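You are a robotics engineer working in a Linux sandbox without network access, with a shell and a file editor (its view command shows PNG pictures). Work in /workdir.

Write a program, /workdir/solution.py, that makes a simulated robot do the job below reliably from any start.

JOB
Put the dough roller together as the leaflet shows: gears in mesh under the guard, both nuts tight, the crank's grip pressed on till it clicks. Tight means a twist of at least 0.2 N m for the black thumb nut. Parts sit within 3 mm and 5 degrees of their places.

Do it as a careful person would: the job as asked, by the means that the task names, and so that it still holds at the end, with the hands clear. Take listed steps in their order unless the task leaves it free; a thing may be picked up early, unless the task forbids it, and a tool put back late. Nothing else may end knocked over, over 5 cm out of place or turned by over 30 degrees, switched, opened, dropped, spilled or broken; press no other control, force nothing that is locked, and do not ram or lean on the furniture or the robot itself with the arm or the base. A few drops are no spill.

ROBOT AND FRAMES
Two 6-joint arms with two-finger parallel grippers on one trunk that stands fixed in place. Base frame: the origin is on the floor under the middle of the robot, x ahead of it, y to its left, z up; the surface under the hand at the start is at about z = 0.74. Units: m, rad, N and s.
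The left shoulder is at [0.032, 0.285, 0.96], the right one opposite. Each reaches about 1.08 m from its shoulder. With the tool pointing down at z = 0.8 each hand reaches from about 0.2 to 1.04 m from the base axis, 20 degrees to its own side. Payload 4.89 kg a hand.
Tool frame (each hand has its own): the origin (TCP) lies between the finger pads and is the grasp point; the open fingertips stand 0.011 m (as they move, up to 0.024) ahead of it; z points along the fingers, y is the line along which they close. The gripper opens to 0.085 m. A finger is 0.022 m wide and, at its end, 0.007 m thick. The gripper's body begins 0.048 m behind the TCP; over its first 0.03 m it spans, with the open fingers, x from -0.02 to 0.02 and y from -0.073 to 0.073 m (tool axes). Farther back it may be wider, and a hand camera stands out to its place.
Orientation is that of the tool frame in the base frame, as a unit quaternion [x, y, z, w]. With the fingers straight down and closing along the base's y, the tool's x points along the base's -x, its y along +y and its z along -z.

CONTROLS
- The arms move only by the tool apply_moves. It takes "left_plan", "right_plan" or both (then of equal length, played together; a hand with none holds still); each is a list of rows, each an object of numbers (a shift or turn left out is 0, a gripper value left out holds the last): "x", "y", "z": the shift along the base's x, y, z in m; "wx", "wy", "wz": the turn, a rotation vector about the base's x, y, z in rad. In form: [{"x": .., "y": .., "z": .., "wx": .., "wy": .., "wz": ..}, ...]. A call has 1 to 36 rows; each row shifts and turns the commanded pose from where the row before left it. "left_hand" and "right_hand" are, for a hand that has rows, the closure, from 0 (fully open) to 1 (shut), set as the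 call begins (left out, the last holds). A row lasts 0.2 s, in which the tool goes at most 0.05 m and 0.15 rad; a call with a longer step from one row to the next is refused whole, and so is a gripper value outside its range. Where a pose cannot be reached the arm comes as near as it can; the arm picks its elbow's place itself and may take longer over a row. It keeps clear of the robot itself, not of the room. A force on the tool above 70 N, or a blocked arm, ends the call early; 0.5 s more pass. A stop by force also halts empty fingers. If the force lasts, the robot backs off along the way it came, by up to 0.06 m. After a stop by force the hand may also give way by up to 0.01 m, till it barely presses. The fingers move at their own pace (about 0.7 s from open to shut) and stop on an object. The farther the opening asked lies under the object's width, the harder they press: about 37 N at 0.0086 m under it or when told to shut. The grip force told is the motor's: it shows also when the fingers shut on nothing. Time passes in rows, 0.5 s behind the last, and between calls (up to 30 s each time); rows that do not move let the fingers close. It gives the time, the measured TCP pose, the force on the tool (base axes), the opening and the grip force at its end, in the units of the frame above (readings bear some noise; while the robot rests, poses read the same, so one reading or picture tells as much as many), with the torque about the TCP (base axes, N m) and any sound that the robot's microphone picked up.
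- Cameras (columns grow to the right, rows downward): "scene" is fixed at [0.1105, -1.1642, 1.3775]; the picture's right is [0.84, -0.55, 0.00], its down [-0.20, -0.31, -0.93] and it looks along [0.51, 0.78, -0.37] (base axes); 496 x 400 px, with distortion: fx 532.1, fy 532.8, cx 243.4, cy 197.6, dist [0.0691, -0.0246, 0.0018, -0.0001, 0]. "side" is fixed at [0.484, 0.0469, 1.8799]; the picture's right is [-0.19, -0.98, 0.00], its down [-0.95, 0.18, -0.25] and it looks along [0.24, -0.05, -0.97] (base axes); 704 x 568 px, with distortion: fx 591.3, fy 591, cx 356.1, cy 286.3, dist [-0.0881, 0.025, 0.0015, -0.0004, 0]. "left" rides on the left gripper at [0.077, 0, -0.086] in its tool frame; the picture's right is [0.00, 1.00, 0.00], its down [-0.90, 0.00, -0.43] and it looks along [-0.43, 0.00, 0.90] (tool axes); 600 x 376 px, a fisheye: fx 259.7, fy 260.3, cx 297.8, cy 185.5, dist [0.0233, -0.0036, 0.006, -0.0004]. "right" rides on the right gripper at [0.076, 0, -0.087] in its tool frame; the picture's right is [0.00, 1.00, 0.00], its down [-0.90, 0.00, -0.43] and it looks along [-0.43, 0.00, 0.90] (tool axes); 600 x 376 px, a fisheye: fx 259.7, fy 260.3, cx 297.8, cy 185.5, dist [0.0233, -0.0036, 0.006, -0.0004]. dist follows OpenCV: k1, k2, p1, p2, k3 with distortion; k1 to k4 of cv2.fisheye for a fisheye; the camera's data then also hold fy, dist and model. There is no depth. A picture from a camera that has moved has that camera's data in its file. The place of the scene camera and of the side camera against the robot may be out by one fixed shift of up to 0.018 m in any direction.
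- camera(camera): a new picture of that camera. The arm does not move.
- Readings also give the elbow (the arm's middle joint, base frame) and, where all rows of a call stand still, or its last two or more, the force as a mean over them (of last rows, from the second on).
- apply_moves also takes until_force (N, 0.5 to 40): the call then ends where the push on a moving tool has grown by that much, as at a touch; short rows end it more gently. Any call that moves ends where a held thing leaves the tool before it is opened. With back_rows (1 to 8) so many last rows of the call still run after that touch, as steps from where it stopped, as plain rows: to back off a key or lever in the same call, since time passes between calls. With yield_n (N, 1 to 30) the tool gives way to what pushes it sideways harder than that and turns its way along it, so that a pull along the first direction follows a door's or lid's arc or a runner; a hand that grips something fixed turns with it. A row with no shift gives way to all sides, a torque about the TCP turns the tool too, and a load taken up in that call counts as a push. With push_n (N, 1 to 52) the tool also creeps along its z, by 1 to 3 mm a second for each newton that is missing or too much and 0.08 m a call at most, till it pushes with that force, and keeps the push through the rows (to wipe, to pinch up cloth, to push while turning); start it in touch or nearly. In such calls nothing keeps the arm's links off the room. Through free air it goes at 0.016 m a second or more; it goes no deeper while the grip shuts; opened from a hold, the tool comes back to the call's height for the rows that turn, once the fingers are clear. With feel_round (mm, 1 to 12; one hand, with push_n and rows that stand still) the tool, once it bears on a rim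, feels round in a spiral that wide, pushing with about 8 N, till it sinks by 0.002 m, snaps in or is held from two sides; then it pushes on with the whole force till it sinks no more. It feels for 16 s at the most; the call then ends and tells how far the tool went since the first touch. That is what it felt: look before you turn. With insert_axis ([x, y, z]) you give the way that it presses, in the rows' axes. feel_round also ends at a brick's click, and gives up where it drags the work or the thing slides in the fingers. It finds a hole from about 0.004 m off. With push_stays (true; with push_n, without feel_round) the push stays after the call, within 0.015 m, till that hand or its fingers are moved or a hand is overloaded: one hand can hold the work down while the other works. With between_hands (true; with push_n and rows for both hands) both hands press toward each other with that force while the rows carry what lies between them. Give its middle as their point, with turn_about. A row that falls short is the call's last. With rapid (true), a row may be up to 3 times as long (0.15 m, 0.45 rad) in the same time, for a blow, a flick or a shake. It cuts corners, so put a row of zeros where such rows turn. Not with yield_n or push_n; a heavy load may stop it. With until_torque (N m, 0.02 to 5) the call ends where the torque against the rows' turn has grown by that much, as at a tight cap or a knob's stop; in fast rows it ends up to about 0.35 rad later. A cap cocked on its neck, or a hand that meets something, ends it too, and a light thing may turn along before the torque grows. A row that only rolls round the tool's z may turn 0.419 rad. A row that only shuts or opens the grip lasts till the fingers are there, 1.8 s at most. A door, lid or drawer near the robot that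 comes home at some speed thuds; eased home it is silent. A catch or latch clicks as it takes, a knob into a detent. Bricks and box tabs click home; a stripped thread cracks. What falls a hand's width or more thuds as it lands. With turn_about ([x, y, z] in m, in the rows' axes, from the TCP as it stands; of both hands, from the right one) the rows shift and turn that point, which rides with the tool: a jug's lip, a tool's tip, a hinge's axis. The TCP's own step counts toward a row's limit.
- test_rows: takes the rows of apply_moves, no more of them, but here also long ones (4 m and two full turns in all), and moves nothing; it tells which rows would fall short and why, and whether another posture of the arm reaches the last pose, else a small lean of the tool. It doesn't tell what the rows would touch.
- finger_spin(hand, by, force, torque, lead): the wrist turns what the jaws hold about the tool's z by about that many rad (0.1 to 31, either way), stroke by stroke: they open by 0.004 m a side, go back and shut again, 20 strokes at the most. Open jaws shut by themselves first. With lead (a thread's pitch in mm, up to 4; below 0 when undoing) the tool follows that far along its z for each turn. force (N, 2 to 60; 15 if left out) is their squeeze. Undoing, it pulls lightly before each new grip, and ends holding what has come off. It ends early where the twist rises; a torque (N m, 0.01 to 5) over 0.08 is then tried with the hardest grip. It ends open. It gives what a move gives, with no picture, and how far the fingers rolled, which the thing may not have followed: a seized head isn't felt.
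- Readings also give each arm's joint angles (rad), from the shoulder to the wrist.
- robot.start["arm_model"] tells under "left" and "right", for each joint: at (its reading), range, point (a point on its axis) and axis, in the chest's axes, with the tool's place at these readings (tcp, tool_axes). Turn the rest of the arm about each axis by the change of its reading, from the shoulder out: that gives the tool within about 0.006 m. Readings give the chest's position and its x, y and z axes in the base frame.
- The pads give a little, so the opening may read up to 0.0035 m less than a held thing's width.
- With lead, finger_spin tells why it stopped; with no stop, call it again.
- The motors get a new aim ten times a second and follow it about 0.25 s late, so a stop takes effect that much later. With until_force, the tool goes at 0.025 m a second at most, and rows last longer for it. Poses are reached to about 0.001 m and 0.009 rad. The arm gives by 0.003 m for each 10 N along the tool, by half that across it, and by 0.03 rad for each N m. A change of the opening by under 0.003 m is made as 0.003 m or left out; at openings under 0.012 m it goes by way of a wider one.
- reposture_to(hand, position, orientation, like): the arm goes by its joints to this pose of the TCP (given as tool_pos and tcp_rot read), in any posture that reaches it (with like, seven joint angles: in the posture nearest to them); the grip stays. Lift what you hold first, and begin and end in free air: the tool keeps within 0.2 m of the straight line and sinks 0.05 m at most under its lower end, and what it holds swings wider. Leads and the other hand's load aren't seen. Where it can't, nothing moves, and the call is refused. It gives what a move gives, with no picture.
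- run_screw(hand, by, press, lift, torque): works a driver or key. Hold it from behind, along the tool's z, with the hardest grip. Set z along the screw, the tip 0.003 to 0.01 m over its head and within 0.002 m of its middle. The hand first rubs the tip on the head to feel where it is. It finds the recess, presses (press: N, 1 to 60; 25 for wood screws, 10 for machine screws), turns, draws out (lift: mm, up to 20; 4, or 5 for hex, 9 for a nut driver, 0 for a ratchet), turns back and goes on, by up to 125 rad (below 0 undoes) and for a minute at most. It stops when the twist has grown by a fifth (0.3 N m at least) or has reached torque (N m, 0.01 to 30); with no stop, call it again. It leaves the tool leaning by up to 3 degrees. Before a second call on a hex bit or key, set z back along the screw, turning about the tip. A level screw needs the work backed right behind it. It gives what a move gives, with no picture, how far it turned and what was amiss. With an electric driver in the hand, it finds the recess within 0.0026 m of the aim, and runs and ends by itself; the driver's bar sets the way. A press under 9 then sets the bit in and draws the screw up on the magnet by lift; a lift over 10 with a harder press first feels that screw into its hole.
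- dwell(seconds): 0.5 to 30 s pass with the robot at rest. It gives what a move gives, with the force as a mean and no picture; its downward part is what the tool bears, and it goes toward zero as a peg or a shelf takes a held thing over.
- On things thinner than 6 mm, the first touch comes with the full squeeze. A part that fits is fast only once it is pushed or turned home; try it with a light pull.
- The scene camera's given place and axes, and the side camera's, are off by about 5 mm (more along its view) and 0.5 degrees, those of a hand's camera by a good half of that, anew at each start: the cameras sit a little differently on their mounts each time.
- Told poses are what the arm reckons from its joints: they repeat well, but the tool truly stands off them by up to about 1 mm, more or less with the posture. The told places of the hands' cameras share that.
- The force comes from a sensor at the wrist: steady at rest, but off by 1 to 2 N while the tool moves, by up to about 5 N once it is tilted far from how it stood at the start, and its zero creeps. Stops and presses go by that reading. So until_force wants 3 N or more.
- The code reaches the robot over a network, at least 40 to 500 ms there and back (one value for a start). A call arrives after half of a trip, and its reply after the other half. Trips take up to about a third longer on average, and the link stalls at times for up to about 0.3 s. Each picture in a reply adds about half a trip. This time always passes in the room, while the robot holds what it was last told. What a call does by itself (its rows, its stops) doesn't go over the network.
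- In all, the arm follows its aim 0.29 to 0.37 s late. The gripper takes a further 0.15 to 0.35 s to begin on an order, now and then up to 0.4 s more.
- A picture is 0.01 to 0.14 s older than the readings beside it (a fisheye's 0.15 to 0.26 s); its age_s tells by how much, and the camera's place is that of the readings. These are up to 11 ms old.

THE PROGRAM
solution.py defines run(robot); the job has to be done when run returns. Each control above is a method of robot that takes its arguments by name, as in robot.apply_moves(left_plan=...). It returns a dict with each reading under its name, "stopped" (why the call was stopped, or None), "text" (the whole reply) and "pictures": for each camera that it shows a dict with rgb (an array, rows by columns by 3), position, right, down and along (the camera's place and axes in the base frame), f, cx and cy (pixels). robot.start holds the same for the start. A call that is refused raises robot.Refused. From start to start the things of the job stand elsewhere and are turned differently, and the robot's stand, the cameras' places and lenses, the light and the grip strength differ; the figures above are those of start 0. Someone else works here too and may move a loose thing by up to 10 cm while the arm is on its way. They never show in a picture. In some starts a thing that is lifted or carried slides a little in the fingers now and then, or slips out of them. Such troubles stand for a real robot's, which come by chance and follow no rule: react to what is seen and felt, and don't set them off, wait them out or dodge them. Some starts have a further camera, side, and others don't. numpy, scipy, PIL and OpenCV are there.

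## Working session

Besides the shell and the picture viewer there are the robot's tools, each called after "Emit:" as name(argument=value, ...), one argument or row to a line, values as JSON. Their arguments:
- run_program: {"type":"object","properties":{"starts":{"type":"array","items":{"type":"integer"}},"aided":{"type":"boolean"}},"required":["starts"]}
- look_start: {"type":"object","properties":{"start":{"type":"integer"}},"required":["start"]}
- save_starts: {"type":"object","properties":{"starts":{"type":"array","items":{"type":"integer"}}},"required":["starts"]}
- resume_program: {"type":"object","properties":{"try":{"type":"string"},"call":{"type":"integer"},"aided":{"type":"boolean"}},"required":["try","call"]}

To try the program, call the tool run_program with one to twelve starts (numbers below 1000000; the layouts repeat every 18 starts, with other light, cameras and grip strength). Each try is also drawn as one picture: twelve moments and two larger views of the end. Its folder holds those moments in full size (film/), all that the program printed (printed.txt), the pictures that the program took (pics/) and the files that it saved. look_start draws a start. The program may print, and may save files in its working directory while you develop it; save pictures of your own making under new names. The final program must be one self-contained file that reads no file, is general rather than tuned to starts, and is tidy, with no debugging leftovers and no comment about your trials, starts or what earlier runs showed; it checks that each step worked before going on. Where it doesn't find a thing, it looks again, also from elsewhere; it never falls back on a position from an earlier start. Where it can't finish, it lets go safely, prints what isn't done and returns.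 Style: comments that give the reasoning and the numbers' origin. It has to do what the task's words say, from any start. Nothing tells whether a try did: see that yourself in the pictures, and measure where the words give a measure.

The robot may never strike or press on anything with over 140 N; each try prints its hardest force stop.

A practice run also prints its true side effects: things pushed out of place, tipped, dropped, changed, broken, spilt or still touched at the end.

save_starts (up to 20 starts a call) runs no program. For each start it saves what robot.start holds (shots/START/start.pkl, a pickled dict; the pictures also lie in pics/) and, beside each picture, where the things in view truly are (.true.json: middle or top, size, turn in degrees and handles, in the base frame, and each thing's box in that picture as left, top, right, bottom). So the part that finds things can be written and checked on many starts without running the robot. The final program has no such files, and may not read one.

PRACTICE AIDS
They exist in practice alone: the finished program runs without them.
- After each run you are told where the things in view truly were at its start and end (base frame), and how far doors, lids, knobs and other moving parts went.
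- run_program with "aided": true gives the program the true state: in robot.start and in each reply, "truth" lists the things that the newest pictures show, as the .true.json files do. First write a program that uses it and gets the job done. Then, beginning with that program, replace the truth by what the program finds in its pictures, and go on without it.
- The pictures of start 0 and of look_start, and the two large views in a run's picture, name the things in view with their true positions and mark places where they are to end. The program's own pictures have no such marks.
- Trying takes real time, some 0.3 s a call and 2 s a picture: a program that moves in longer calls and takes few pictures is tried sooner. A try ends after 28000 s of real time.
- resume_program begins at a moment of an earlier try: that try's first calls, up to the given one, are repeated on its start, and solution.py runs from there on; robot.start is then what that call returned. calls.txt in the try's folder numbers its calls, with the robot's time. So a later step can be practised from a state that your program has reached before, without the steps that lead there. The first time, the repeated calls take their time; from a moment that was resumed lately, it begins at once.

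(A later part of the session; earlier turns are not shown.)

Emit:
run_program(
  starts=[97,98,101,103,104,105,106,108,109,110,111,112],
)

```text
start 97: the program ran to its end; ended at 1768 s after 545 calls; force stops 0; side effects: none; picture: runs/036_start97/film.png
truly, at the start (base frame, m): blue roller frame middle [0.613, 0.129, 0.833], turned 26.0 degrees; long drive roller middle [0.614, 0.44, 0.769], turned 63.0 degrees; short top roller middle [0.685, 0.424, 0.769], turned 65.0 degrees; top plate middle [0.527, -0.185, 0.76], turned -94.0 degrees; red gear guard middle [0.384, -0.102, 0.813], turned 165.0 degrees; bronze bearing block middle [0.39, -0.212, 0.758], turned -89.0 degrees; black keeper block middle [0.643, -0.147, 0.753], turned 171.0 degrees; white dough table middle [0.815, -0.18, 0.798], turned -82.0 degrees; bronze bearing block middle [0.385, 0.117, 0.758], turned -12.0 degrees; black keeper block middle [0.411, 0.055, 0.753], turned -132.0 degrees; white dough table middle [0.701, -0.366, 0.798], turned 24.0 degrees; roller crank middle [0.515, 0.345, 0.76], turned -170.0 degrees; black thumb nut middle [0.369, 0.219, 0.747], turned 170.0 degrees; black thumb nut middle [0.423, 0.266, 0.747], turned 66.0 degrees; walnut crank grip middle [0.393, 0.36, 0.751], turned -50.0 degrees; leaflet middle [0.878, 0.42, 0.873], turned -90.0 degrees
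truly, at the end (base frame, m): blue roller frame middle [0.613, 0.129, 0.833], turned 26.0 degrees; long drive roller middle [0.596, 0.121, 0.838], turned -64.0 degrees; short top roller middle [0.605, 0.126, 0.874], turned -64.0 degrees; top plate middle [0.597, 0.122, 0.911], turned 26.0 degrees; red gear guard middle [0.694, 0.169, 0.828], turned 26.0 degrees; bronze bearing block middle [0.525, 0.086, 0.863], turned -154.0 degrees; black keeper block middle [0.671, 0.158, 0.894], turned -154.0 degrees; white dough table middle [0.572, 0.176, 0.813], turned -154.0 degrees; bronze bearing block middle [0.672, 0.158, 0.863], turned 26.0 degrees; black keeper block middle [0.524, 0.086, 0.894], turned 26.0 degrees; white dough table middle [0.624, 0.068, 0.813], turned 26.0 degrees; roller crank middle [0.495, 0.071, 0.805], turned 117.0 degrees; black thumb nut middle [0.516, 0.104, 0.922], turned 162.0 degrees; black thumb nut middle [0.681, 0.14, 0.922], turned 149.0 degrees; walnut crank grip middle [0.48, 0.063, 0.77], turned 116.0 degrees
The dough roller is put together.
calls 545 setbacks []

start 98: the program ran to its end; ended at 1989 s after 596 calls; force stops 0; side effects: none; picture: runs/036_start98/film.png
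truly, at the start (base frame, m): blue roller frame middle [0.422, 0.084, 0.833], turned 180.0 degrees; long drive roller middle [0.522, 0.389, 0.769], turned 45.0 degrees; short top roller middle [0.585, 0.353, 0.769], turned 48.0 degrees; top plate middle [0.418, -0.136, 0.76], turned -90.0 degrees; red gear guard middle [0.71, -0.102, 0.813], turned 124.0 degrees; bronze bearing block middle [0.285, -0.104, 0.758], turned 97.0 degrees; black keeper block middle [0.753, -0.171, 0.753], turned -98.0 degrees; white dough table middle [0.685, 0.085, 0.798], turned -117.0 degrees; bronze bearing block middle [0.657, -0.36, 0.758], turned 78.0 degrees; black keeper block middle [0.465, -0.413, 0.753], turned 74.0 degrees; white dough table middle [0.547, -0.215, 0.798], turned -102.0 degrees; roller crank middle [0.396, 0.268, 0.76], turned 95.0 degrees; black thumb nut middle [0.334, 0.519, 0.747], turned 64.0 degrees; black thumb nut middle [0.274, 0.354, 0.747], turned 152.0 degrees; walnut crank grip middle [0.427, 0.399, 0.751], turned 77.0 degrees; beech parts board middle [0.418, -0.181, 0.754], turned -90.0 degrees
truly, at the end (base frame, m): blue roller frame middle [0.422, 0.084, 0.833], turned 180.0 degrees; long drive roller middle [0.44, 0.084, 0.838], turned -90.0 degrees; short top roller middle [0.429, 0.083, 0.874], turned 90.0 degrees; top plate middle [0.438, 0.082, 0.911], turned 0.0 degrees; red gear guard middle [0.331, 0.084, 0.828], turned 180.0 degrees; bronze bearing block middle [0.356, 0.084, 0.863], turned 180.0 degrees; black keeper block middle [0.355, 0.084, 0.894], turned 0.0 degrees; white dough table middle [0.437, 0.023, 0.813], turned 0.0 degrees; bronze bearing block middle [0.519, 0.083, 0.863], turned 180.0 degrees; black keeper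 block middle [0.52, 0.083, 0.894], turned 179.0 degrees; white dough table middle [0.438, 0.143, 0.813], turned 180.0 degrees; roller crank middle [0.553, 0.082, 0.805], turned 89.0 degrees; black thumb nut middle [0.356, 0.104, 0.922], turned 12.0 degrees; black thumb nut middle [0.52, 0.063, 0.922], turned -109.0 degrees; walnut crank grip middle [0.57, 0.081, 0.77], turned 85.0 degrees
The dough roller is put together.
calls 596 setbacks []

start 101: the program ran to its end; ended at 2168 s after 651 calls; force stops 0; side effects: none; picture: runs/036_start101/film.png
truly, at the start (base frame, m): blue roller frame middle [0.792, -0.007, 0.833], turned -94.0 degrees; long drive roller middle [0.843, 0.329, 0.769], turned 51.0 degrees; short top roller middle [0.91, 0.299, 0.769], turned 53.0 degrees; top plate middle [0.755, -0.265, 0.76], turned -90.0 degrees; red gear guard middle [0.734, -0.541, 0.813], turned 91.0 degrees; bronze bearing block middle [0.605, -0.035, 0.758], turned 7.0 degrees; black keeper block middle [0.645, -0.191, 0.753], turned 178.0 degrees; white dough table middle [0.998, -0.205, 0.798], turned 166.0 degrees; bronze bearing block middle [0.591, -0.355, 0.758], turned -121.0 degrees; black keeper block middle [0.692, -0.484, 0.753], turned 169.0 degrees; white dough table middle [0.944, -0.365, 0.798], turned -24.0 degrees; roller crank middle [0.731, 0.2, 0.76], turned -113.0 degrees; black thumb nut middle [0.82, 0.169, 0.747], turned 22.0 degrees; black thumb nut middle [0.574, 0.045, 0.747], turned 171.0 degrees; walnut crank grip middle [0.656, 0.17, 0.751], turned -82.0 degrees; beech parts board middle [0.755, -0.31, 0.754], turned -90.0 degrees
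truly, at the end (base frame, m): blue roller frame middle [0.791, -0.007, 0.833], turned -94.0 degrees; long drive roller middle [0.792, 0.011, 0.838], turned -4.0 degrees; short top roller middle [0.792, 0.0, 0.874], turned 176.0 degrees; top plate middle [0.792, 0.008, 0.911], turned -94.0 degrees; red gear guard middle [0.785, -0.098, 0.828], turned -94.0 degrees; bronze bearing block middle [0.798, 0.09, 0.863], turned -94.0 degrees; black keeper block middle [0.798, 0.091, 0.894], turned 86.0 degrees; white dough table middle [0.732, 0.013, 0.813], turned 86.0 degrees; bronze bearing block middle [0.787, -0.073, 0.863], turned -94.0 degrees; black keeper block middle [0.786, -0.073, 0.894], turned 86.0 degrees; white dough table middle [0.852, 0.005, 0.813], turned 86.0 degrees; roller crank middle [0.801, 0.123, 0.805], turned 175.0 degrees; black thumb nut middle [0.818, 0.089, 0.922], turned 101.0 degrees; black thumb nut middle [0.767, -0.072, 0.922], turned 130.0 degrees; walnut crank grip middle [0.803, 0.14, 0.77], turned 176.0 degrees
The dough roller is put together.
calls 651 setbacks ['the bronze block is not where it was']

start 103: the program ran to its end; ended at 4361 s after 1013 calls; force stops 0; side effects: dr table0 on the floor; picture: runs/036_start103/film.png
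truly, at the start (base frame, m): blue roller frame middle [0.782, 0.064, 0.833], turned -178.0 degrees; long drive roller middle [0.794, 0.313, 0.769], turned 66.0 degrees; short top roller middle [0.866, 0.301, 0.769], turned 68.0 degrees; top plate middle [0.711, -0.3, 0.76], turned -79.0 degrees; red gear guard middle [0.823, -0.095, 0.813], turned -17.0 degrees; bronze bearing block middle [0.619, -0.078, 0.758], turned -38.0 degrees; black keeper block middle [1.017, -0.259, 0.753], turned -175.0 degrees; white dough table middle [0.955, -0.047, 0.798], turned 83.0 degrees; bronze bearing block middle [0.598, -0.181, 0.758], turned 65.0 degrees; black keeper block middle [0.575, -0.285, 0.753], turned -146.0 degrees; white dough table middle [0.93, -0.473, 0.798], turned 3.0 degrees; roller crank middle [0.651, 0.336, 0.76], turned -38.0 degrees; black thumb nut middle [0.595, 0.25, 0.747], turned 137.0 degrees; black thumb nut middle [0.741, -0.103, 0.747], turned 85.0 degrees; walnut crank grip middle [0.939, 0.341, 0.751], turned 3.0 degrees; beech parts board middle [0.719, -0.345, 0.754], turned -79.0 degrees
truly, at the end (base frame, m): blue roller frame middle [0.698, 0.07, 0.833], turned -97.0 degrees; long drive roller middle [0.701, 0.089, 0.838], turned 173.0 degrees; short top roller middle [0.699, 0.078, 0.874], turned -7.0 degrees; top plate middle [0.701, 0.087, 0.911], turned -97.0 degrees; red gear guard middle [0.687, -0.02, 0.828], turned -97.0 degrees; bronze bearing block middle [0.711, 0.168, 0.863], turned -97.0 degrees; black keeper block middle [0.711, 0.168, 0.894], turned -98.0 degrees; white dough table middle [0.383, -0.346, 0.026], turned 138.0 degrees; bronze bearing block middle [0.69, 0.005, 0.863], turned 83.0 degrees; black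 keeper block middle [0.69, 0.005, 0.894], turned 82.0 degrees; white dough table middle [0.76, 0.079, 0.813], turned 82.0 degrees; roller crank middle [0.651, 0.336, 0.76], turned -38.0 degrees; black thumb nut middle [0.731, 0.165, 0.922], turned 58.0 degrees; black thumb nut middle [0.67, 0.008, 0.922], turned -140.0 degrees; walnut crank grip middle [0.939, 0.339, 0.751], turned -65.0 degrees
Stopped: no hand can get at the dough table. Not done: dough table, crank, crank's grip.
calls 1013 setbacks ['stopped in row 26 (right hand): the held thing lef', 'stopped in row 6 (right hand): the held thing left', 'no hand can get at the dough table', 'no hand can get at the dough table', 'no hand can get at the dough table', 'no hand can get at the dough table', 'no hand can get at the dough table', 'no hand can get at the dough table', 'no hand can get at the dough table', 'no hand can get at the dough table', 'no hand can get at the dough table', 'no hand can get at the dough table', 'no hand can get at the dough table']

start 104: the program ran to its end; ended at 2287 s after 666 calls; force stops 0; side effects: none; picture: runs/036_start104/film.png
truly, at the start (base frame, m): blue roller frame middle [0.763, -0.06, 0.833], turned -85.0 degrees; long drive roller middle [0.819, 0.217, 0.769], turned 68.0 degrees; short top roller middle [0.892, 0.209, 0.769], turned 71.0 degrees; top plate middle [0.775, -0.345, 0.76], turned -87.0 degrees; red gear guard middle [0.648, -0.452, 0.813], turned -155.0 degrees; bronze bearing block middle [1.006, -0.176, 0.758], turned -64.0 degrees; black keeper block middle [0.619, -0.202, 0.753], turned 156.0 degrees; white dough table middle [0.95, -0.283, 0.798], turned -64.0 degrees; bronze bearing block middle [0.584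, -0.105, 0.758], turned 173.0 degrees; black keeper block middle [0.558, -0.282, 0.753], turned -119.0 degrees; white dough table middle [0.992, -0.444, 0.798], turned -24.0 degrees; roller crank middle [0.721, 0.134, 0.76], turned -178.0 degrees; black thumb nut middle [0.695, 0.355, 0.747], turned -6.0 degrees; black thumb nut middle [0.831, 0.397, 0.747], turned 64.0 degrees; walnut crank grip middle [0.607, 0.093, 0.751], turned 17.0 degrees; beech parts board middle [0.777, -0.39, 0.754], turned -87.0 degrees
truly, at the end (base frame, m): blue roller frame middle [0.763, -0.061, 0.833], turned -85.0 degrees; long drive roller middle [0.762, -0.042, 0.838], turned -175.0 degrees; short top roller middle [0.762, -0.052, 0.874], turned 6.0 degrees; top plate middle [0.763, -0.045, 0.911], turned -85.0 degrees; red gear guard middle [0.771, -0.151, 0.828], turned -84.0 degrees; bronze bearing block middle [0.754, 0.037, 0.863], turned -85.0 degrees; black keeper block middle [0.77, -0.126, 0.894], turned 95.0 degrees; white dough table middle [0.703, -0.05, 0.813], turned -85.0 degrees; bronze bearing block middle [0.769, -0.126, 0.863], turned -85.0 degrees; black keeper block middle [0.755, 0.037, 0.894], turned -85.0 degrees; white dough table middle [0.821, -0.039, 0.813], turned 95.0 degrees; roller crank middle [0.751, 0.07, 0.805], turned 6.0 degrees; black thumb nut middle [0.749, -0.128, 0.922], turned -13.0 degrees; black thumb nut middle [0.774, 0.039, 0.922], turned -160.0 degrees; walnut crank grip middle [0.749, 0.087, 0.77], turned -175.0 degrees
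The dough roller is put together.
calls 666 setbacks ['stopped in row 34 (right hand): the held thing lef', 'the bronze block is not where it was', 'stopped in row 17 (left hand): the held thing left', 'stopped in row 11 (right hand): the held thing lef']

start 105: the program ran to its end; ended at 1833 s after 584 calls; force stops 0; side effects: none; picture: runs/036_start105/film.png
truly, at the start (base frame, m): blue roller frame middle [0.782, -0.064, 0.833], turned -89.0 degrees; long drive roller middle [0.838, 0.234, 0.769], turned 54.0 degrees; short top roller middle [0.906, 0.208, 0.769], turned 57.0 degrees; top plate middle [0.763, -0.324, 0.76], turned -92.0 degrees; red gear guard middle [0.613, -0.385, 0.813], turned -103.0 degrees; bronze bearing block middle [0.633, -0.094, 0.758], turned -158.0 degrees; black keeper block middle [0.613, -0.464, 0.753], turned -59.0 degrees; white dough table middle [0.989, -0.25, 0.798], turned 171.0 degrees; bronze bearing block middle [0.637, 0.019, 0.758], turned 37.0 degrees; black keeper block middle [0.686, -0.451, 0.753], turned 164.0 degrees; white dough table middle [0.909, -0.439, 0.798], turned -23.0 degrees; roller crank middle [0.74, 0.19, 0.76], turned -64.0 degrees; black thumb nut middle [0.708, 0.337, 0.747], turned 137.0 degrees; black thumb nut middle [0.584, 0.107, 0.747], turned 151.0 degrees; walnut crank grip middle [0.649, 0.093, 0.751], turned -78.0 degrees; beech parts board middle [0.762, -0.369, 0.754], turned -92.0 degrees
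truly, at the end (base frame, m): blue roller frame middle [0.782, -0.064, 0.833], turned -89.0 degrees; long drive roller middle [0.782, -0.046, 0.838], turned -179.0 degrees; short top roller middle [0.781, -0.058, 0.874], turned 1.0 degrees; top plate middle [0.782, -0.049, 0.911], turned -89.0 degrees; red gear guard middle [0.782, -0.155, 0.828], turned -90.0 degrees; bronze bearing block middle [0.78, 0.034, 0.863], turned -89.0 degrees; black keeper block middle [0.78, 0.034, 0.894], turned -90.0 degrees; white dough table middle [0.722, -0.048, 0.813], turned -89.0 degrees; bronze bearing block middle [0.782, -0.13, 0.863], turned 90.0 degrees; black keeper block middle [0.783, -0.13, 0.894], turned 90.0 degrees; white dough table middle [0.842, -0.048, 0.813], turned 90.0 degrees; roller crank middle [0.78, 0.067, 0.805], turned 2.0 degrees; black thumb nut middle [0.801, 0.034, 0.922], turned -175.0 degrees; black thumb nut middle [0.762, -0.13, 0.922], turned 136.0 degrees; walnut crank grip middle [0.779, 0.084, 0.77], turned -180.0 degrees
The dough roller is put together.
calls 584 setbacks []

start 106: the program ran to its end; ended at 1999 s after 585 calls; force stops 0; side effects: none; picture: runs/036_start106/film.png
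truly, at the start (base frame, m): blue roller frame middle [0.678, -0.071, 0.833], turned -93.0 degrees; long drive roller middle [0.662, 0.298, 0.769], turned 75.0 degrees; short top roller middle [0.735, 0.298, 0.769], turned 78.0 degrees; top plate middle [0.649, -0.354, 0.76], turned -91.0 degrees; red gear guard middle [0.77, -0.426, 0.813], turned -81.0 degrees; bronze bearing block middle [0.922, -0.226, 0.758], turned -51.0 degrees; black keeper block middle [0.514, -0.303, 0.753], turned 2.0 degrees; white dough table middle [0.735, -0.309, 0.798], turned -96.0 degrees; bronze bearing block middle [0.908, -0.479, 0.758], turned -113.0 degrees; black keeper block middle [0.463, -0.191, 0.753], turned -159.0 degrees; white dough table middle [0.532, -0.45, 0.798], turned 131.0 degrees; roller crank middle [0.66, 0.126, 0.76], turned -15.0 degrees; black thumb nut middle [0.557, 0.288, 0.747], turned 59.0 degrees; black thumb nut middle [0.74, 0.136, 0.747], turned -178.0 degrees; walnut crank grip middle [0.524, -0.156, 0.751], turned -124.0 degrees; beech parts board middle [0.649, -0.399, 0.754], turned -91.0 degrees
truly, at the end (base frame, m): blue roller frame middle [0.678, -0.071, 0.833], turned -93.0 degrees; long drive roller middle [0.679, -0.052, 0.838], turned 177.0 degrees; short top roller middle [0.678, -0.063, 0.874], turned -3.0 degrees; top plate middle [0.679, -0.055, 0.911], turned -93.0 degrees; red gear guard middle [0.673, -0.162, 0.828], turned -93.0 degrees; bronze bearing block middle [0.683, 0.027, 0.863], turned -93.0 degrees; black keeper block middle [0.682, 0.027, 0.894], turned 87.0 degrees; white dough table middle [0.619, -0.052, 0.813], turned -93.0 degrees; bronze bearing block middle [0.675, -0.137, 0.863], turned -93.0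 degrees; black keeper block middle [0.674, -0.136, 0.894], turned 87.0 degrees; white dough table middle [0.738, -0.058, 0.813], turned -93.0 degrees; roller crank middle [0.684, 0.06, 0.805], turned -2.0 degrees; black thumb nut middle [0.703, 0.026, 0.922], turned 90.0 degrees; black thumb nut middle [0.655, -0.136, 0.922], turned -115.0 degrees; walnut crank grip middle [0.683, 0.077, 0.77], turned 177.0 degrees
The dough roller is put together.
calls 585 setbacks []

start 108: the program ran to its end; ended at 2178 s after 655 calls; force stops 0; side effects: none; picture: runs/036_start108/film.png
truly, at the start (base frame, m): blue roller frame middle [0.799, 0.034, 0.833], turned -1.0 degrees; long drive roller middle [0.77, 0.283, 0.769], turned 64.0 degrees; short top roller middle [0.842, 0.27, 0.769], turned 67.0 degrees; top plate middle [0.711, -0.354, 0.76], turned -95.0 degrees; red gear guard middle [0.906, -0.511, 0.813], turned -80.0 degrees; bronze bearing block middle [0.593, -0.309, 0.758], turned -124.0 degrees; black keeper block middle [0.605, -0.22, 0.753], turned 166.0 degrees; white dough table middle [0.859, -0.218, 0.798], turned -93.0 degrees; bronze bearing block middle [0.683, -0.113, 0.758], turned -99.0 degrees; black keeper block middle [0.881, -0.387, 0.753], turned -50.0 degrees; white dough table middle [1.008, -0.308, 0.798], turned 37.0 degrees; roller crank middle [0.581, 0.243, 0.76], turned 114.0 degrees; black thumb nut middle [0.915, 0.297, 0.747], turned -135.0 degrees; black thumb nut middle [0.66, 0.212, 0.747], turned -103.0 degrees; walnut crank grip middle [0.619, 0.106, 0.751], turned 172.0 degrees; beech parts board middle [0.806, 0.279, 0.748], turned -92.0 degrees
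truly, at the end (base frame, m): blue roller frame middle [0.757, 0.007, 0.833], turned -31.0 degrees; long drive roller middle [0.742, 0.016, 0.838], turned 59.0 degrees; short top roller middle [0.751, 0.01, 0.874], turned 59.0 degrees; top plate middle [0.744, 0.016, 0.911], turned 149.0 degrees; red gear guard middle [0.836, -0.039, 0.828], turned -31.0 degrees; bronze bearing block middle [0.814, -0.027, 0.863], turned 149.0 degrees; black keeper block middle [0.814, -0.027, 0.894], turned -31.0 degrees; white dough table middle [0.774, 0.067, 0.813], turned 150.0 degrees; bronze bearing block middle [0.673, 0.057, 0.863], turned 149.0 degrees; black keeper block middle [0.673, 0.057, 0.894], turned -31.0 degrees; white dough table middle [0.713, -0.036, 0.813], turned 150.0 degrees; roller crank middle [0.645, 0.073, 0.805], turned -124.0 degrees; black thumb nut middle [0.804, -0.044, 0.922], turned -73.0 degrees; black thumb nut middle [0.683, 0.074, 0.922], turned 160.0 degrees; walnut crank grip middle [0.631, 0.082, 0.77], turned 59.0 degrees
The dough roller is put together.
calls 655 setbacks []

start 109: the program ran to its end; ended at 1860 s after 574 calls; force stops 0; side effects: none; picture: runs/036_start109/film.png
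truly, at the start (base frame, m): blue roller frame middle [0.667, 0.027, 0.833], turned 2.0 degrees; long drive roller middle [0.666, 0.283, 0.769], turned 57.0 degrees; short top roller middle [0.735, 0.261, 0.769], turned 60.0 degrees; top plate middle [0.651, -0.32, 0.76], turned -89.0 degrees; red gear guard middle [0.446, -0.421, 0.813], turned -140.0 degrees; bronze bearing block middle [0.783, -0.167, 0.758], turned 173.0 degrees; black keeper block middle [0.448, -0.117, 0.753], turned 26.0 degrees; white dough table middle [0.881, -0.167, 0.798], turned 38.0 degrees; bronze bearing block middle [0.536, -0.177, 0.758], turned 126.0 degrees; black keeper block middle [0.441, -0.221, 0.753], turned 39.0 degrees; white dough table middle [0.901, -0.451, 0.798], turned -95.0 degrees; roller crank middle [0.566, 0.401, 0.76], turned -79.0 degrees; black thumb nut middle [0.509, 0.289, 0.747], turned 2.0 degrees; black thumb nut middle [0.594, 0.309, 0.747], turned 175.0 degrees; walnut crank grip middle [0.518, 0.217, 0.751], turned 108.0 degrees; beech parts board middle [0.652, -0.365, 0.754], turned -89.0 degrees
truly, at the end (base frame, m): blue roller frame middle [0.667, 0.027, 0.833], turned 2.0 degrees; long drive roller middle [0.649, 0.026, 0.838], turned 92.0 degrees; short top roller middle [0.66, 0.027, 0.874], turned -88.0 degrees; top plate middle [0.651, 0.025, 0.911], turned -178.0 degrees; red gear guard middle [0.758, 0.03, 0.828], turned 2.0 degrees; bronze bearing block middle [0.57, 0.023, 0.863], turned 2.0 degrees; black keeper block middle [0.733, 0.029, 0.894], turned -178.0 degrees; white dough table middle [0.649, 0.086, 0.813], turned 3.0 degrees; bronze bearing block middle [0.733, 0.03, 0.863], turned 2.0 degrees; black keeper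 block middle [0.57, 0.023, 0.894], turned 2.0 degrees; white dough table middle [0.653, -0.034, 0.813], turned 2.0 degrees; roller crank middle [0.536, 0.022, 0.805], turned -89.0 degrees; black thumb nut middle [0.734, 0.009, 0.922], turned -67.0 degrees; black thumb nut middle [0.568, 0.043, 0.922], turned 100.0 degrees; walnut crank grip middle [0.519, 0.023, 0.77], turned 93.0 degrees
The dough roller is put together.
calls 574 setbacks ['the hand has not got the keeper']

start 110: the program ran to its end; ended at 2193 s after 691 calls; force stops 0; side effects: none; picture: runs/036_start110/film.png
truly, at the start (base frame, m): blue roller frame middle [0.759, 0.041, 0.833], turned 94.0 degrees; long drive roller middle [0.803, 0.351, 0.769], turned 77.0 degrees; short top roller middle [0.876, 0.354, 0.769], turned 79.0 degrees; top plate middle [0.708, -0.291, 0.76], turned -88.0 degrees; red gear guard middle [0.833, -0.284, 0.813], turned 73.0 degrees; bronze bearing block middle [0.616, -0.198, 0.758], turned -82.0 degrees; black keeper block middle [0.605, -0.448, 0.753], turned -86.0 degrees; white dough table middle [0.981, 0.029, 0.798], turned -2.0 degrees; bronze bearing block middle [0.907, -0.066, 0.758], turned 129.0 degrees; black keeper block middle [0.947, -0.252, 0.753], turned 159.0 degrees; white dough table middle [0.965, -0.432, 0.798], turned 175.0 degrees; roller crank middle [0.583, 0.047, 0.76], turned 82.0 degrees; black thumb nut middle [0.595, 0.127, 0.747], turned -31.0 degrees; black thumb nut middle [0.63, 0.379, 0.747], turned 173.0 degrees; walnut crank grip middle [0.565, 0.221, 0.751], turned -9.0 degrees; beech parts board middle [0.71, -0.336, 0.754], turned -88.0 degrees
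truly, at the end (base frame, m): blue roller frame middle [0.759, 0.041, 0.833], turned 94.0 degrees; long drive roller middle [0.76, 0.023, 0.838], turned 4.0 degrees; short top roller middle [0.76, 0.033, 0.874], turned -176.0 degrees; top plate middle [0.761, 0.025, 0.911], turned -86.0 degrees; red gear guard middle [0.753, 0.132, 0.828], turned 93.0 degrees; bronze bearing block middle [0.755, 0.107, 0.863], turned -86.0 degrees; black keeper block middle [0.755, 0.107, 0.894], turned 94.0 degrees; white dough table middle [0.82, 0.028, 0.813], turned -86.0 degrees; bronze bearing block middle [0.766, -0.057, 0.863], turned 94.0 degrees; black keeper block middle [0.766, -0.057, 0.894], turned -86.0 degrees; white dough table middle [0.701, 0.021, 0.813], turned -86.0 degrees; roller crank middle [0.768, -0.09, 0.805], turned -175.0 degrees; black thumb nut middle [0.746, -0.058, 0.922], turned -151.0 degrees; black thumb nut middle [0.775, 0.108, 0.922], turned 43.0 degrees; walnut crank grip middle [0.77, -0.107, 0.77], turned 3.0 degrees
The dough roller is put together.
calls 691 setbacks ['stopped in row 14 (right hand): the held thing lef']

start 111: the program ran to its end; ended at 2667 s after 743 calls; force stops 0; side effects: none; picture: runs/036_start111/film.png
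truly, at the start (base frame, m): blue roller frame middle [0.822, 0.039, 0.833], turned 16.0 degrees; long drive roller middle [0.831, -0.222, 0.769], turned -105.0 degrees; short top roller middle [0.758, -0.223, 0.769], turned -102.0 degrees; top plate middle [0.795, 0.315, 0.76], turned 90.0 degrees; red gear guard middle [0.865, 0.269, 0.813], turned 163.0 degrees; bronze bearing block middle [0.558, 0.315, 0.758], turned 137.0 degrees; black keeper block middle [0.884, 0.564, 0.753], turned 1.0 degrees; white dough table middle [0.567, 0.093, 0.798], turned -123.0 degrees; bronze bearing block middle [0.89, 0.486, 0.758], turned -15.0 degrees; black keeper block middle [0.628, 0.302, 0.753], turned 142.0 degrees; white dough table middle [0.63, 0.496, 0.798], turned -154.0 degrees; roller crank middle [0.641, -0.09, 0.76], turned -87.0 degrees; black thumb nut middle [0.788, -0.389, 0.747], turned 79.0 degrees; black thumb nut middle [0.985, -0.125, 0.747], turned 103.0 degrees; walnut crank grip middle [0.937, -0.415, 0.751], turned 149.0 degrees; leaflet middle [0.465, -0.244, 0.873], turned 87.0 degrees
truly, at the end (base frame, m): blue roller frame middle [0.748, 0.069, 0.833], turned 77.0 degrees; long drive roller middle [0.744, 0.051, 0.838], turned -13.0 degrees; short top roller middle [0.747, 0.061, 0.874], turned 167.0 degrees; top plate middle [0.745, 0.054, 0.911], turned -103.0 degrees; red gear guard middle [0.769, 0.158, 0.828], turned 77.0 degrees; bronze bearing block middle [0.764, 0.134, 0.863], turned -103.0 degrees; black keeper block middle [0.764, 0.134, 0.894], turned 77.0 degrees; white dough table middle [0.804, 0.04, 0.813], turned -103.0 degrees; bronze bearing block middle [0.726, -0.027, 0.863], turned -103.0 degrees; black keeper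 block middle [0.726, -0.026, 0.894], turned 77.0 degrees; white dough table middle [0.687, 0.068, 0.813], turned -103.0 degrees; roller crank middle [0.719, -0.058, 0.805], turned 169.0 degrees; black thumb nut middle [0.783, 0.129, 0.922], turned -60.0 degrees; black thumb nut middle [0.707, -0.022, 0.922], turned -111.0 degrees; walnut crank grip middle [0.716, -0.075, 0.77], turned -13.0 degrees
The dough roller is put together.
calls 743 setbacks ['stopped in row 4 (right hand): the held thing left', 'stopped in row 9 (right hand): the held thing left']

start 112: the program ran to its end; ended at 2038 s after 611 calls; force stops 0; side effects: none; picture: runs/036_start112/film.png
truly, at the start (base frame, m): blue roller frame middle [0.84, 0.218, 0.833], turned 102.0 degrees; long drive roller middle [0.726, 0.489, 0.769], turned 87.0 degrees; short top roller middle [0.797, 0.505, 0.769], turned 90.0 degrees; top plate middle [0.768, -0.046, 0.76], turned -90.0 degrees; red gear guard middle [0.663, -0.003, 0.813], turned 174.0 degrees; bronze bearing block middle [0.58, -0.015, 0.758], turned 148.0 degrees; black keeper block middle [0.57, -0.115, 0.753], turned -114.0 degrees; white dough table middle [0.948, -0.221, 0.798], turned 103.0 degrees; bronze bearing block middle [0.687, 0.114, 0.758], turned 30.0 degrees; black keeper block middle [0.738, -0.274, 0.753], turned -99.0 degrees; white dough table middle [0.591, -0.292, 0.798], turned 102.0 degrees; roller crank middle [0.72, 0.687, 0.76], turned 47.0 degrees; black thumb nut middle [0.646, 0.258, 0.747], turned 51.0 degrees; black thumb nut middle [0.632, 0.415, 0.747], turned 86.0 degrees; walnut crank grip middle [0.565, 0.164, 0.751], turned 167.0 degrees; beech parts board middle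 [0.768, -0.091, 0.754], turned -90.0 degrees
truly, at the end (base frame, m): blue roller frame middle [0.84, 0.218, 0.833], turned 102.0 degrees; long drive roller middle [0.844, 0.2, 0.838], turned -168.0 degrees; short top roller middle [0.841, 0.209, 0.874], turned -168.0 degrees; top plate middle [0.843, 0.202, 0.911], turned -78.0 degrees; red gear guard middle [0.82, 0.307, 0.828], turned 103.0 degrees; bronze bearing block middle [0.826, 0.282, 0.863], turned 102.0 degrees; black keeper block middle [0.826, 0.282, 0.894], turned -77.0 degrees; white dough table middle [0.901, 0.215, 0.813], turned -78.0 degrees; bronze bearing block middle [0.86, 0.122, 0.863], turned 102.0 degrees; black keeper block middle [0.861, 0.122, 0.894], turned -78.0 degrees; white dough table middle [0.785, 0.189, 0.813], turned 103.0 degrees; roller crank middle [0.866, 0.09, 0.805], turned 11.0 degrees; black thumb nut middle [0.841, 0.118, 0.922], turned -12.0 degrees; black thumb nut middle [0.845, 0.287, 0.922], turned 110.0 degrees; walnut crank grip middle [0.869, 0.073, 0.77], turned -168.0 degrees
The dough roller is put together.
calls 611 setbacks []
```

```bash
cd /workdir; grep -nE "SETBACK|SLID|FIND|found|SITE|ASIDE|NUDGE|END|REFUSED|grab|set_down|flat" runs/036_start103/log.txt | sed -n '/dough/,$p' | head -40 | cut -c1-190; grep -E "crank roll|fitted crank" runs/036_start98/log.txt | tail -8 | cut -c1-160; cat src/k_mover.py
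```

```text
417:[511]  grab right dough table lean0 w4.0 play9 [-66.9   0.  100. ]
445:[543]  grab right dough table lean15 w4.0 play9 [-66.9   -1.29 103.17]
461:[562] SETBACK stopped in row 6 (right hand): the held thing left the tool; the commanded pose is now the measured one < do fill fit_in guarded >
464:[570] FIND AGAIN dough table
466:[580]   found [127.59  10.22 101.61] [ 22.56 175.87   0.02]
468:[580] FIND AGAIN dough table
474:[612]   found [ -5.45 -42.04   0.51] [   8.16   -2.37 -179.74]
475:[612] NUDGE dough table [16.7  61.81 57.53]
476:[612] SETBACK no hand can get at the dough table < do fill make_room nudge >
479:[616] FIND AGAIN dough table
483:[634]   found [  0.75 -19.53 -49.98] [ 90.17 -12.01   4.58]
484:[634] NUDGE dough table [-22.86  62.47  65.84]
485:[634] SETBACK no hand can get at the dough table < do fill make_room nudge >
488:[638] FIND AGAIN dough table
491:[650]   found [ -2.42  -0.7  -19.6 ] [ 0.34  3.85 -0.17]
492:[650] NUDGE dough table [-20.65  61.17  46.16]
493:[650] SETBACK no hand can get at the dough table < do fill make_room nudge >
496:[655] FIND AGAIN dough table
501:[728]   found [-0.81  0.86 -0.06] [ 0.3   0.29 -0.27]
502:[728] NUDGE dough table [-22.32  59.64  46.36]
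503:[728] SETBACK no hand can get at the dough table < do fill make_room nudge >
506:[733] FIND AGAIN dough table
508:[744]   found [ 0.98 -4.26  0.14] [ 1.35 -1.22 -1.07]
509:[744] NUDGE dough table [-18.22  62.53  48.03]
510:[744] SETBACK no hand can get at the dough table < do fill make_room nudge >
513:[749] FIND AGAIN dough table
518:[778]   found [ 11.91 102.05  -0.9 ] [  -1.62    2.26 -178.1 ]
519:[778] NUDGE dough table [-5.06 60.08 45.79]
524:[785] FIND AGAIN dough table
528:[805]   found [ 11.92 -62.13  67.79] [ 90.06 -12.93  -1.63]
529:[805] NUDGE dough table [-26.64  60.51  56.56]
530:[805] SETBACK no hand can get at the dough table < do fill make_room nudge >
533:[809] FIND AGAIN dough table
535:[819]   found [0.53 1.48 0.78] [-0.07  0.22  0.12]
536:[819] NUDGE dough table [-27.89  60.7   57.26]
537:[819] SETBACK no hand can get at the dough table < do fill make_room nudge >
540:[823] FIND AGAIN dough table
542:[833]   found [ -7.52 -45.88   0.01] [-0.45 -5.56  0.07]
543:[833] NUDGE dough table [17.93 64.42 57.44]
544:[833] SETBACK no hand can get at the dough table < do fill make_room nudge >
[554]   crank roll 0.4
[557]   fitted crank grip q1.20 [-4.57  1.08 -0.64] [-0.04 -0.26  0.66] seat [-108.57    1.53   29.46]
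[557]   crank roll 1.0
[586]   fitted crank grip q0.97 [ 0.    0.08 -0.05] [ 0.01 -0.29  0.09] seat [-104.      1.28   30.06]
[586]   crank roll 1.0
[595]   fitted crank q0.71 [ 0.1  -0.48 -0.12] [ 0.63  0.06 -0.02] seat [-94.9   -0.48  97.98]
[595]   fitted crank grip q1.20 [ 0.35 -0.05 -0.31] [ 0.   -0.09 -0.02] seat [-103.65    1.18   29.8 ]
[595]   crank roll 1.0


# ---------------------------------------------------------------------------------------------
# Getting about
# ---------------------------------------------------------------------------------------------

# An idle arm waits folded at its own side, out of the other one's way.
PARKED = joints_for("right", shift(0.3, -0.62, 1.2) @ DOWN)


def raised(q, angle):
    """The posture with the shoulder drawn back and the tool's direction kept."""
    return q - angle * np.array([0, 1, 0, 1, 0, 0])


def joint_line(hand, a, b, step, swing):
    """Postures after a up to b, so close that the tool goes at most step (m) and swing (rad)."""
    count = 2
    while True:
        postures = np.linspace(a, b, count + 1)
        tools = tool_at(hand, postures)
        steps = np.linalg.norm(np.diff(tools[:, :3, 3], axis=0), axis=1)
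        cosines = (np.einsum("nij,nij->n", tools[1:, :3, :3], tools[:-1, :3, :3]) - 1) / 2
        excess = max(steps.max() / step, np.arccos(min(1, cosines.min())) / swing)
        if excess <= 1:
            return postures[1:]
        count = int(count * excess) + 1


@functools.lru_cache
def viewpoints(distance, elevations):
    """Tool poses whose camera sees the origin 12 degrees above the picture's middle, past the fingers."""
    return np.array([turn(EZ, azimuth) @ turn(EY, 90 + elevation) @ shift(z=-distance) @ turn(EZ, roll)
                     @ turn(EX, -12) @ inverse(CAMERA_ON_TOOL) for elevation in elevations
                     for azimuth in range(0, 360, 30) for roll in range(0, 360, 30)])


class Trip:
    """Finds a free way between two postures: the postures after start, up to the goal, or None."""

    # Long ways are gone this high over the table: above the guard, the tallest loose part,
    # in case somebody has put it elsewhere.
    HEIGHT = 0.16
    # A load is kept lower where there is room, so that it neither falls hard nor rolls far if it
    # slips. It gets a wider berth there, as it may have swung in the fingers.
    LOAD_HEIGHTS = 0.05, 0.075, 0.1, 0.125
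    MARGIN, LOAD_MARGIN = 0.012, 0.025

    def __init__(self, hand, goal, spheres, obstacles, start):
        """The spheres cover the hand and its load."""
        self.hand, self.start, self.goal, self.spheres, self.obstacles = hand, start, goal, spheres, obstacles

    def _room(self, postures):
        # Work on a part may have left the arm a little beyond the joint ranges that plans keep to.
        within = np.clip(postures, JOINT_LOW + 1e-3, JOINT_HIGH - 1e-3)
        return min(self.obstacles.clearance(placed(tool_at(self.hand, postures), self.spheres)),
                   self.obstacles.arm_clearance(self.hand, within))

    def _height(self, a, b=None):
        """The least height of hand and load over the table, in a posture or on the way to another."""
        postures = a if b is None else np.linspace(a, b, 12)
        return placed(tool_at(self.hand, postures), self.spheres)[..., 2].min() - 0.004 - FLOOR

    def _clear(self, a, b, margin=MARGIN):
        # Near an end that is itself close to something, it is enough not to come closer.
        gap = min([1] + [self._room(end) for end in (a, b) if end is self.start or end is self.goal])
        margin = min(margin, 0.8 * gap, gap - 0.5 * MM)
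        postures = joint_line(self.hand, a, b, 0.015, 0.1)
        return all(self._room(part) > margin for part in np.array_split(postures, len(postures) // 8 + 1))

    def _shifted(self, q, by):
        return joints_for(self.hand, moved(tool_at(self.hand, q), by))

    def _aloft(self, q, extra, straight):
        """A posture at the height for long ways: straight up if that is asked and in reach, else swung up."""
        above = self._shifted(q, EZ * (max(0, self.HEIGHT - self._height(q)) + 0.4 * extra))
        if straight and np.isfinite(strain(above)):
            return above
        enough = (angle for angle in np.arange(0, 0.9, 0.03) if self._height(raised(q, angle)) > self.HEIGHT)
        return raised(q, next(enough, 0.9) + extra)

    def low_start(self, off_frame):
        """The postures for a load's first stretch: straight toward the goal and low, for as far as there is room.
        One that has to rise anyway does so before it is over the frame, out of which it would be hard to get."""
        if self._height(self.start) > self.LOAD_HEIGHTS[-1]:
            return []
        way, tools = [self.start], tool_at(self.hand, np.array([self.start, self.goal]))
        stations = [self.start, *joint_line(self.hand, self.start, self.goal, 0.05, 0.4)]
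        spots = np.linspace(*tools[:, :3, 3], len(stations))
        if self._height(self.goal) > self.LOAD_HEIGHTS[-1]:
            spots = itertools.takewhile(lambda spot: off_frame(spot) > 0.06, spots)
        for q, spot in zip(stations, spots):
            onto_line = (spot - tool_at(self.hand, q)[:3, 3]) * (1, 1, 0)
            for height in self.LOAD_HEIGHTS:
                low = self._shifted(q, onto_line + (height - self._height(q)) * EZ)
                if (np.isfinite(strain(low)) and np.abs(low - q).max() < 1.5
                        and self._room(low) > self.LOAD_MARGIN and self._clear(way[-1], low, self.LOAD_MARGIN)):
                    way.append(low)
                    break
            else:
                break
        return way[1:]

    def direct_way(self):
        twist = twist_between(*tool_at(self.hand, np.array([self.start, self.goal])))
        short = np.linalg.norm(twist[:2]) < 0.06 and np.linalg.norm(twist[3:]) < 0.52
        if (short or self._height(self.start, self.goal) > self.HEIGHT) and self._clear(self.start, self.goal):
            return [self.goal]

    def high_way(self):
        """Ways grow from both ends until two of them can be joined: first simply higher and higher,
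        then with ever wider detours."""
        random, trees = np.random.default_rng(0), ([[self.start]], [[self.goal]])
        for attempt, (own, other) in itertools.product(range(250), (trees, trees[::-1])):
            spread = max(0, attempt - 11) / 250 * np.array([0.6, 0.6, 0.9, 0.9, 0.9, 1.5])
            way = own[random.integers(len(own)) if attempt > 40 and attempt % 2 else 0]
            via = self._aloft(way[-1], 0.08 * (attempt % 6), attempt % 12 < 6) + spread * random.normal(size=6)
            if np.isfinite(strain(via)) and self._height(via) > self.HEIGHT - 0.01 and self._clear(way[-1], via):
                own.append(way + [via])
                for back in other[1:][-2:]:
                    if self._height(via, back[-1]) > self.HEIGHT - 0.01 and self._clear(via, back[-1]):
                        whole = own[-1] + back[::-1]
                        return whole[1:] if own is trees[0] else whole[-2::-1]


class Mover:
    """Takes the arms from pose to pose without touching anything."""

    def __init__(self, arms, world):
        self.arms, self.world = arms, world
        # For each hand, None or the thing that it holds and that thing's pose in the tool frame.
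        self.loads = {hand: None for hand in HANDS}
        # The tool poses at which something went wrong: the next attempt had better be different.
        self.troubles = []

    def wariness(self, tools):
        """A cost for each of the tool poses: 2 for every trouble within some 3 cm and 15 degrees of it."""
        costs = np.zeros(tools.shape[:-2])
        for T in self.troubles:
            cosines = ((tools[..., :3, :3] * T[:3, :3]).sum((-1, -2)) - 1) / 2
            costs += 2 * np.exp(20 * (cosines - 1) - ((tools[..., :3, 3] - T[:3, 3]) ** 2).sum(-1) / 0.04 ** 2)
        return costs

    def obstacles(self, hand, *without, other_at=None):
        """What this hand has to spare; the other arm counts where it is, or in the postures given."""
        held = [load[0] for load in self.loads.values() if load]
        other = OTHER[hand]
        other_arm = stout_spheres(other, self.arms.joints(other) if other_at is None else other_at).reshape(-1, 4)
        return Obstacles(self.world.items(*held, *without) + self.world.unseen, other_arm)

    def _spheres(self, hand):
        spheres = hand_spheres(self.arms.opening(hand))
        if self.loads[hand]:
            thing, in_hand = self.loads[hand]
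            spheres = np.r_[spheres, placed(in_hand, thing.kind.spheres)]
        return spheres

    def route(self, hand, goal):
        """The way to the joints goal as legs, each a list of postures, after which the arm pauses."""
        trip = functools.partial(Trip, hand, goal, self._spheres(hand), self.obstacles(hand))
        start = self.arms.joints(hand)
        low = trip(start).low_start(self.world.off_frame) if self.loads[hand] and not trip(start).direct_way() else []
        for legs in [[low[:1], low[1:]]] * (len(low) > 2) + [[]]:
            rest = trip(low[-1] if legs else start)
            way = rest.direct_way() or rest.high_way()
            if way:
                return legs + [[q] for q in way]
        self.troubles.append(tool_at(hand, goal))
        raise Setback("there is no free way for the arm")

    def go(self, hand, goal, alone=True):
        """Brings the tool to goal; the other arm makes room first, unless it is wanted where it is."""
        if alone:
            self.park(OTHER[hand])
        joints = joints_for(hand, goal)
        if not np.isfinite(strain(joints)):
            raise Setback("a pose is out of reach")
        # Rows stay under the robot's limits of 0.05 m and 0.15 rad; loads are carried more slowly.
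        step = 0.028 if self.loads[hand] else 0.047
        path, last = line_between(self.arms.aim[hand], self.arms.tool(hand), step), self.arms.joints(hand)
        for leg in self.route(hand, joints):
            for posture in leg:
                if np.abs(posture - last).max() > 1e-3:
                    path += list(tool_at(hand, joint_line(hand, last, posture, step, 0.135)))
                last = posture
            # The arm runs late, and would cut the corner.
            path.append(path[-1])
        stopped = self.arms.follow({hand: path + [goal]}, rest=1)
        if stopped:
            self.troubles.append(goal)
            raise Setback(stopped)

    def park(self, hand):
        if np.abs(self.arms.joints(hand) - PARKED).max() > 0.05:
            self.go(hand, tool_at(hand, PARKED), alone=False)

    def gripper(self, hand):
        return gripper_shape(self.arms.opening(hand)), self.arms.tool(hand)

    def look(self, hand):
        if self.loads[hand]:
            thing, in_hand = self.loads[hand]
            thing.pose = self.arms.tool(hand) @ in_hand
        return self.arms.look(hand, self.world.items())

    def look_at(self, points, distance, elevations, hands=HANDS, unlike=(), through=(), beside=None):
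        """An empty hand's picture of one or more points from that far, if possible from other sides than the
        views in unlike. The things in through may stand in the line of sight. The other arm is parked
        first, unless beside holds the postures that it is at work in."""
        points = np.reshape(points, (-1, 3))
        target, lowest = points.mean(0), FLOOR + Trip.HEIGHT * (1 if beside is None else 0.5)
        tools = moved(viewpoints(distance, elevations), target)
        cameras = tools @ CAMERA_ON_TOOL
        costs, postures = [], []
        for hand in hands:
            postures.append(joints_for(hand, tools))
            cost = strain(postures[-1]) + 0.15 * np.nan_to_num(np.abs(postures[-1] - self.arms.joints(hand))).sum(1)
            cost += 5 * np.linalg.norm(apply(MIRROR[hand], ARM_BASE) - target)
            for view in unlike:
                same_side = unit(cameras[:, :3, 3] - target) @ unit(view.camera[:3, 3] - target)
                same_roll = cameras[:, :3, 0] @ view.camera[:3, 0]
                cost += 3 * np.exp(4 * (same_side - 1)) + 1.5 * np.exp(1.5 * (same_roll - 1))
            costs.append(cost + 1.5 * (1 + tools[:, 2, 2]) + self.wariness(tools))
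        blockers = self.world.items(*through) + ([] if beside is None else [self.gripper(OTHER[hands[0]])])
        obstacles = [self.obstacles(hand, other_at=PARKED if beside is None else beside) for hand in hands]

        def shown(eye):
            """The share of the points that show from there. A single point has to do so by a margin."""
            return 1 - np.mean(np.any([np.zeros(len(points))] + [
                shape.hides(apply(inverse(T), eye), apply(inverse(T), points), 0.005 if len(points) == 1 else 0.001)
                for shape, T in blockers], 0))

        for k, n in zip(*np.unravel_index(np.argsort(costs, axis=None), np.shape(costs))):
            if not np.isfinite(costs[k][n]):
                break
            hand, spheres = hands[k], placed(tools[n], hand_spheres(FULL_OPENING))
            if (spheres[:, 2].min() > lowest
                    and min(obstacles[k].clearance(spheres), obstacles[k].arm_clearance(hand, postures[k][n])) > 0.03
                    and shown(cameras[n, :3, 3]) > 0.4):
                self.go(hand, tools[n], alone=beside is None)
                self.arms.open_to(hand, FULL_OPENING)
                return self.look(hand)
        if distance < 0.5:
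            return self.look_at(points, distance + 0.06, elevations, hands, unlike, through, beside)
        if beside is None and through is not self.world.things:
            # Something that lies deep between others shows at least in part from right above.
            return self.look_at(points, 0.26, (70, 85), HANDS, unlike, self.world.things)
        raise Setback("no camera can be brought to look there")
```

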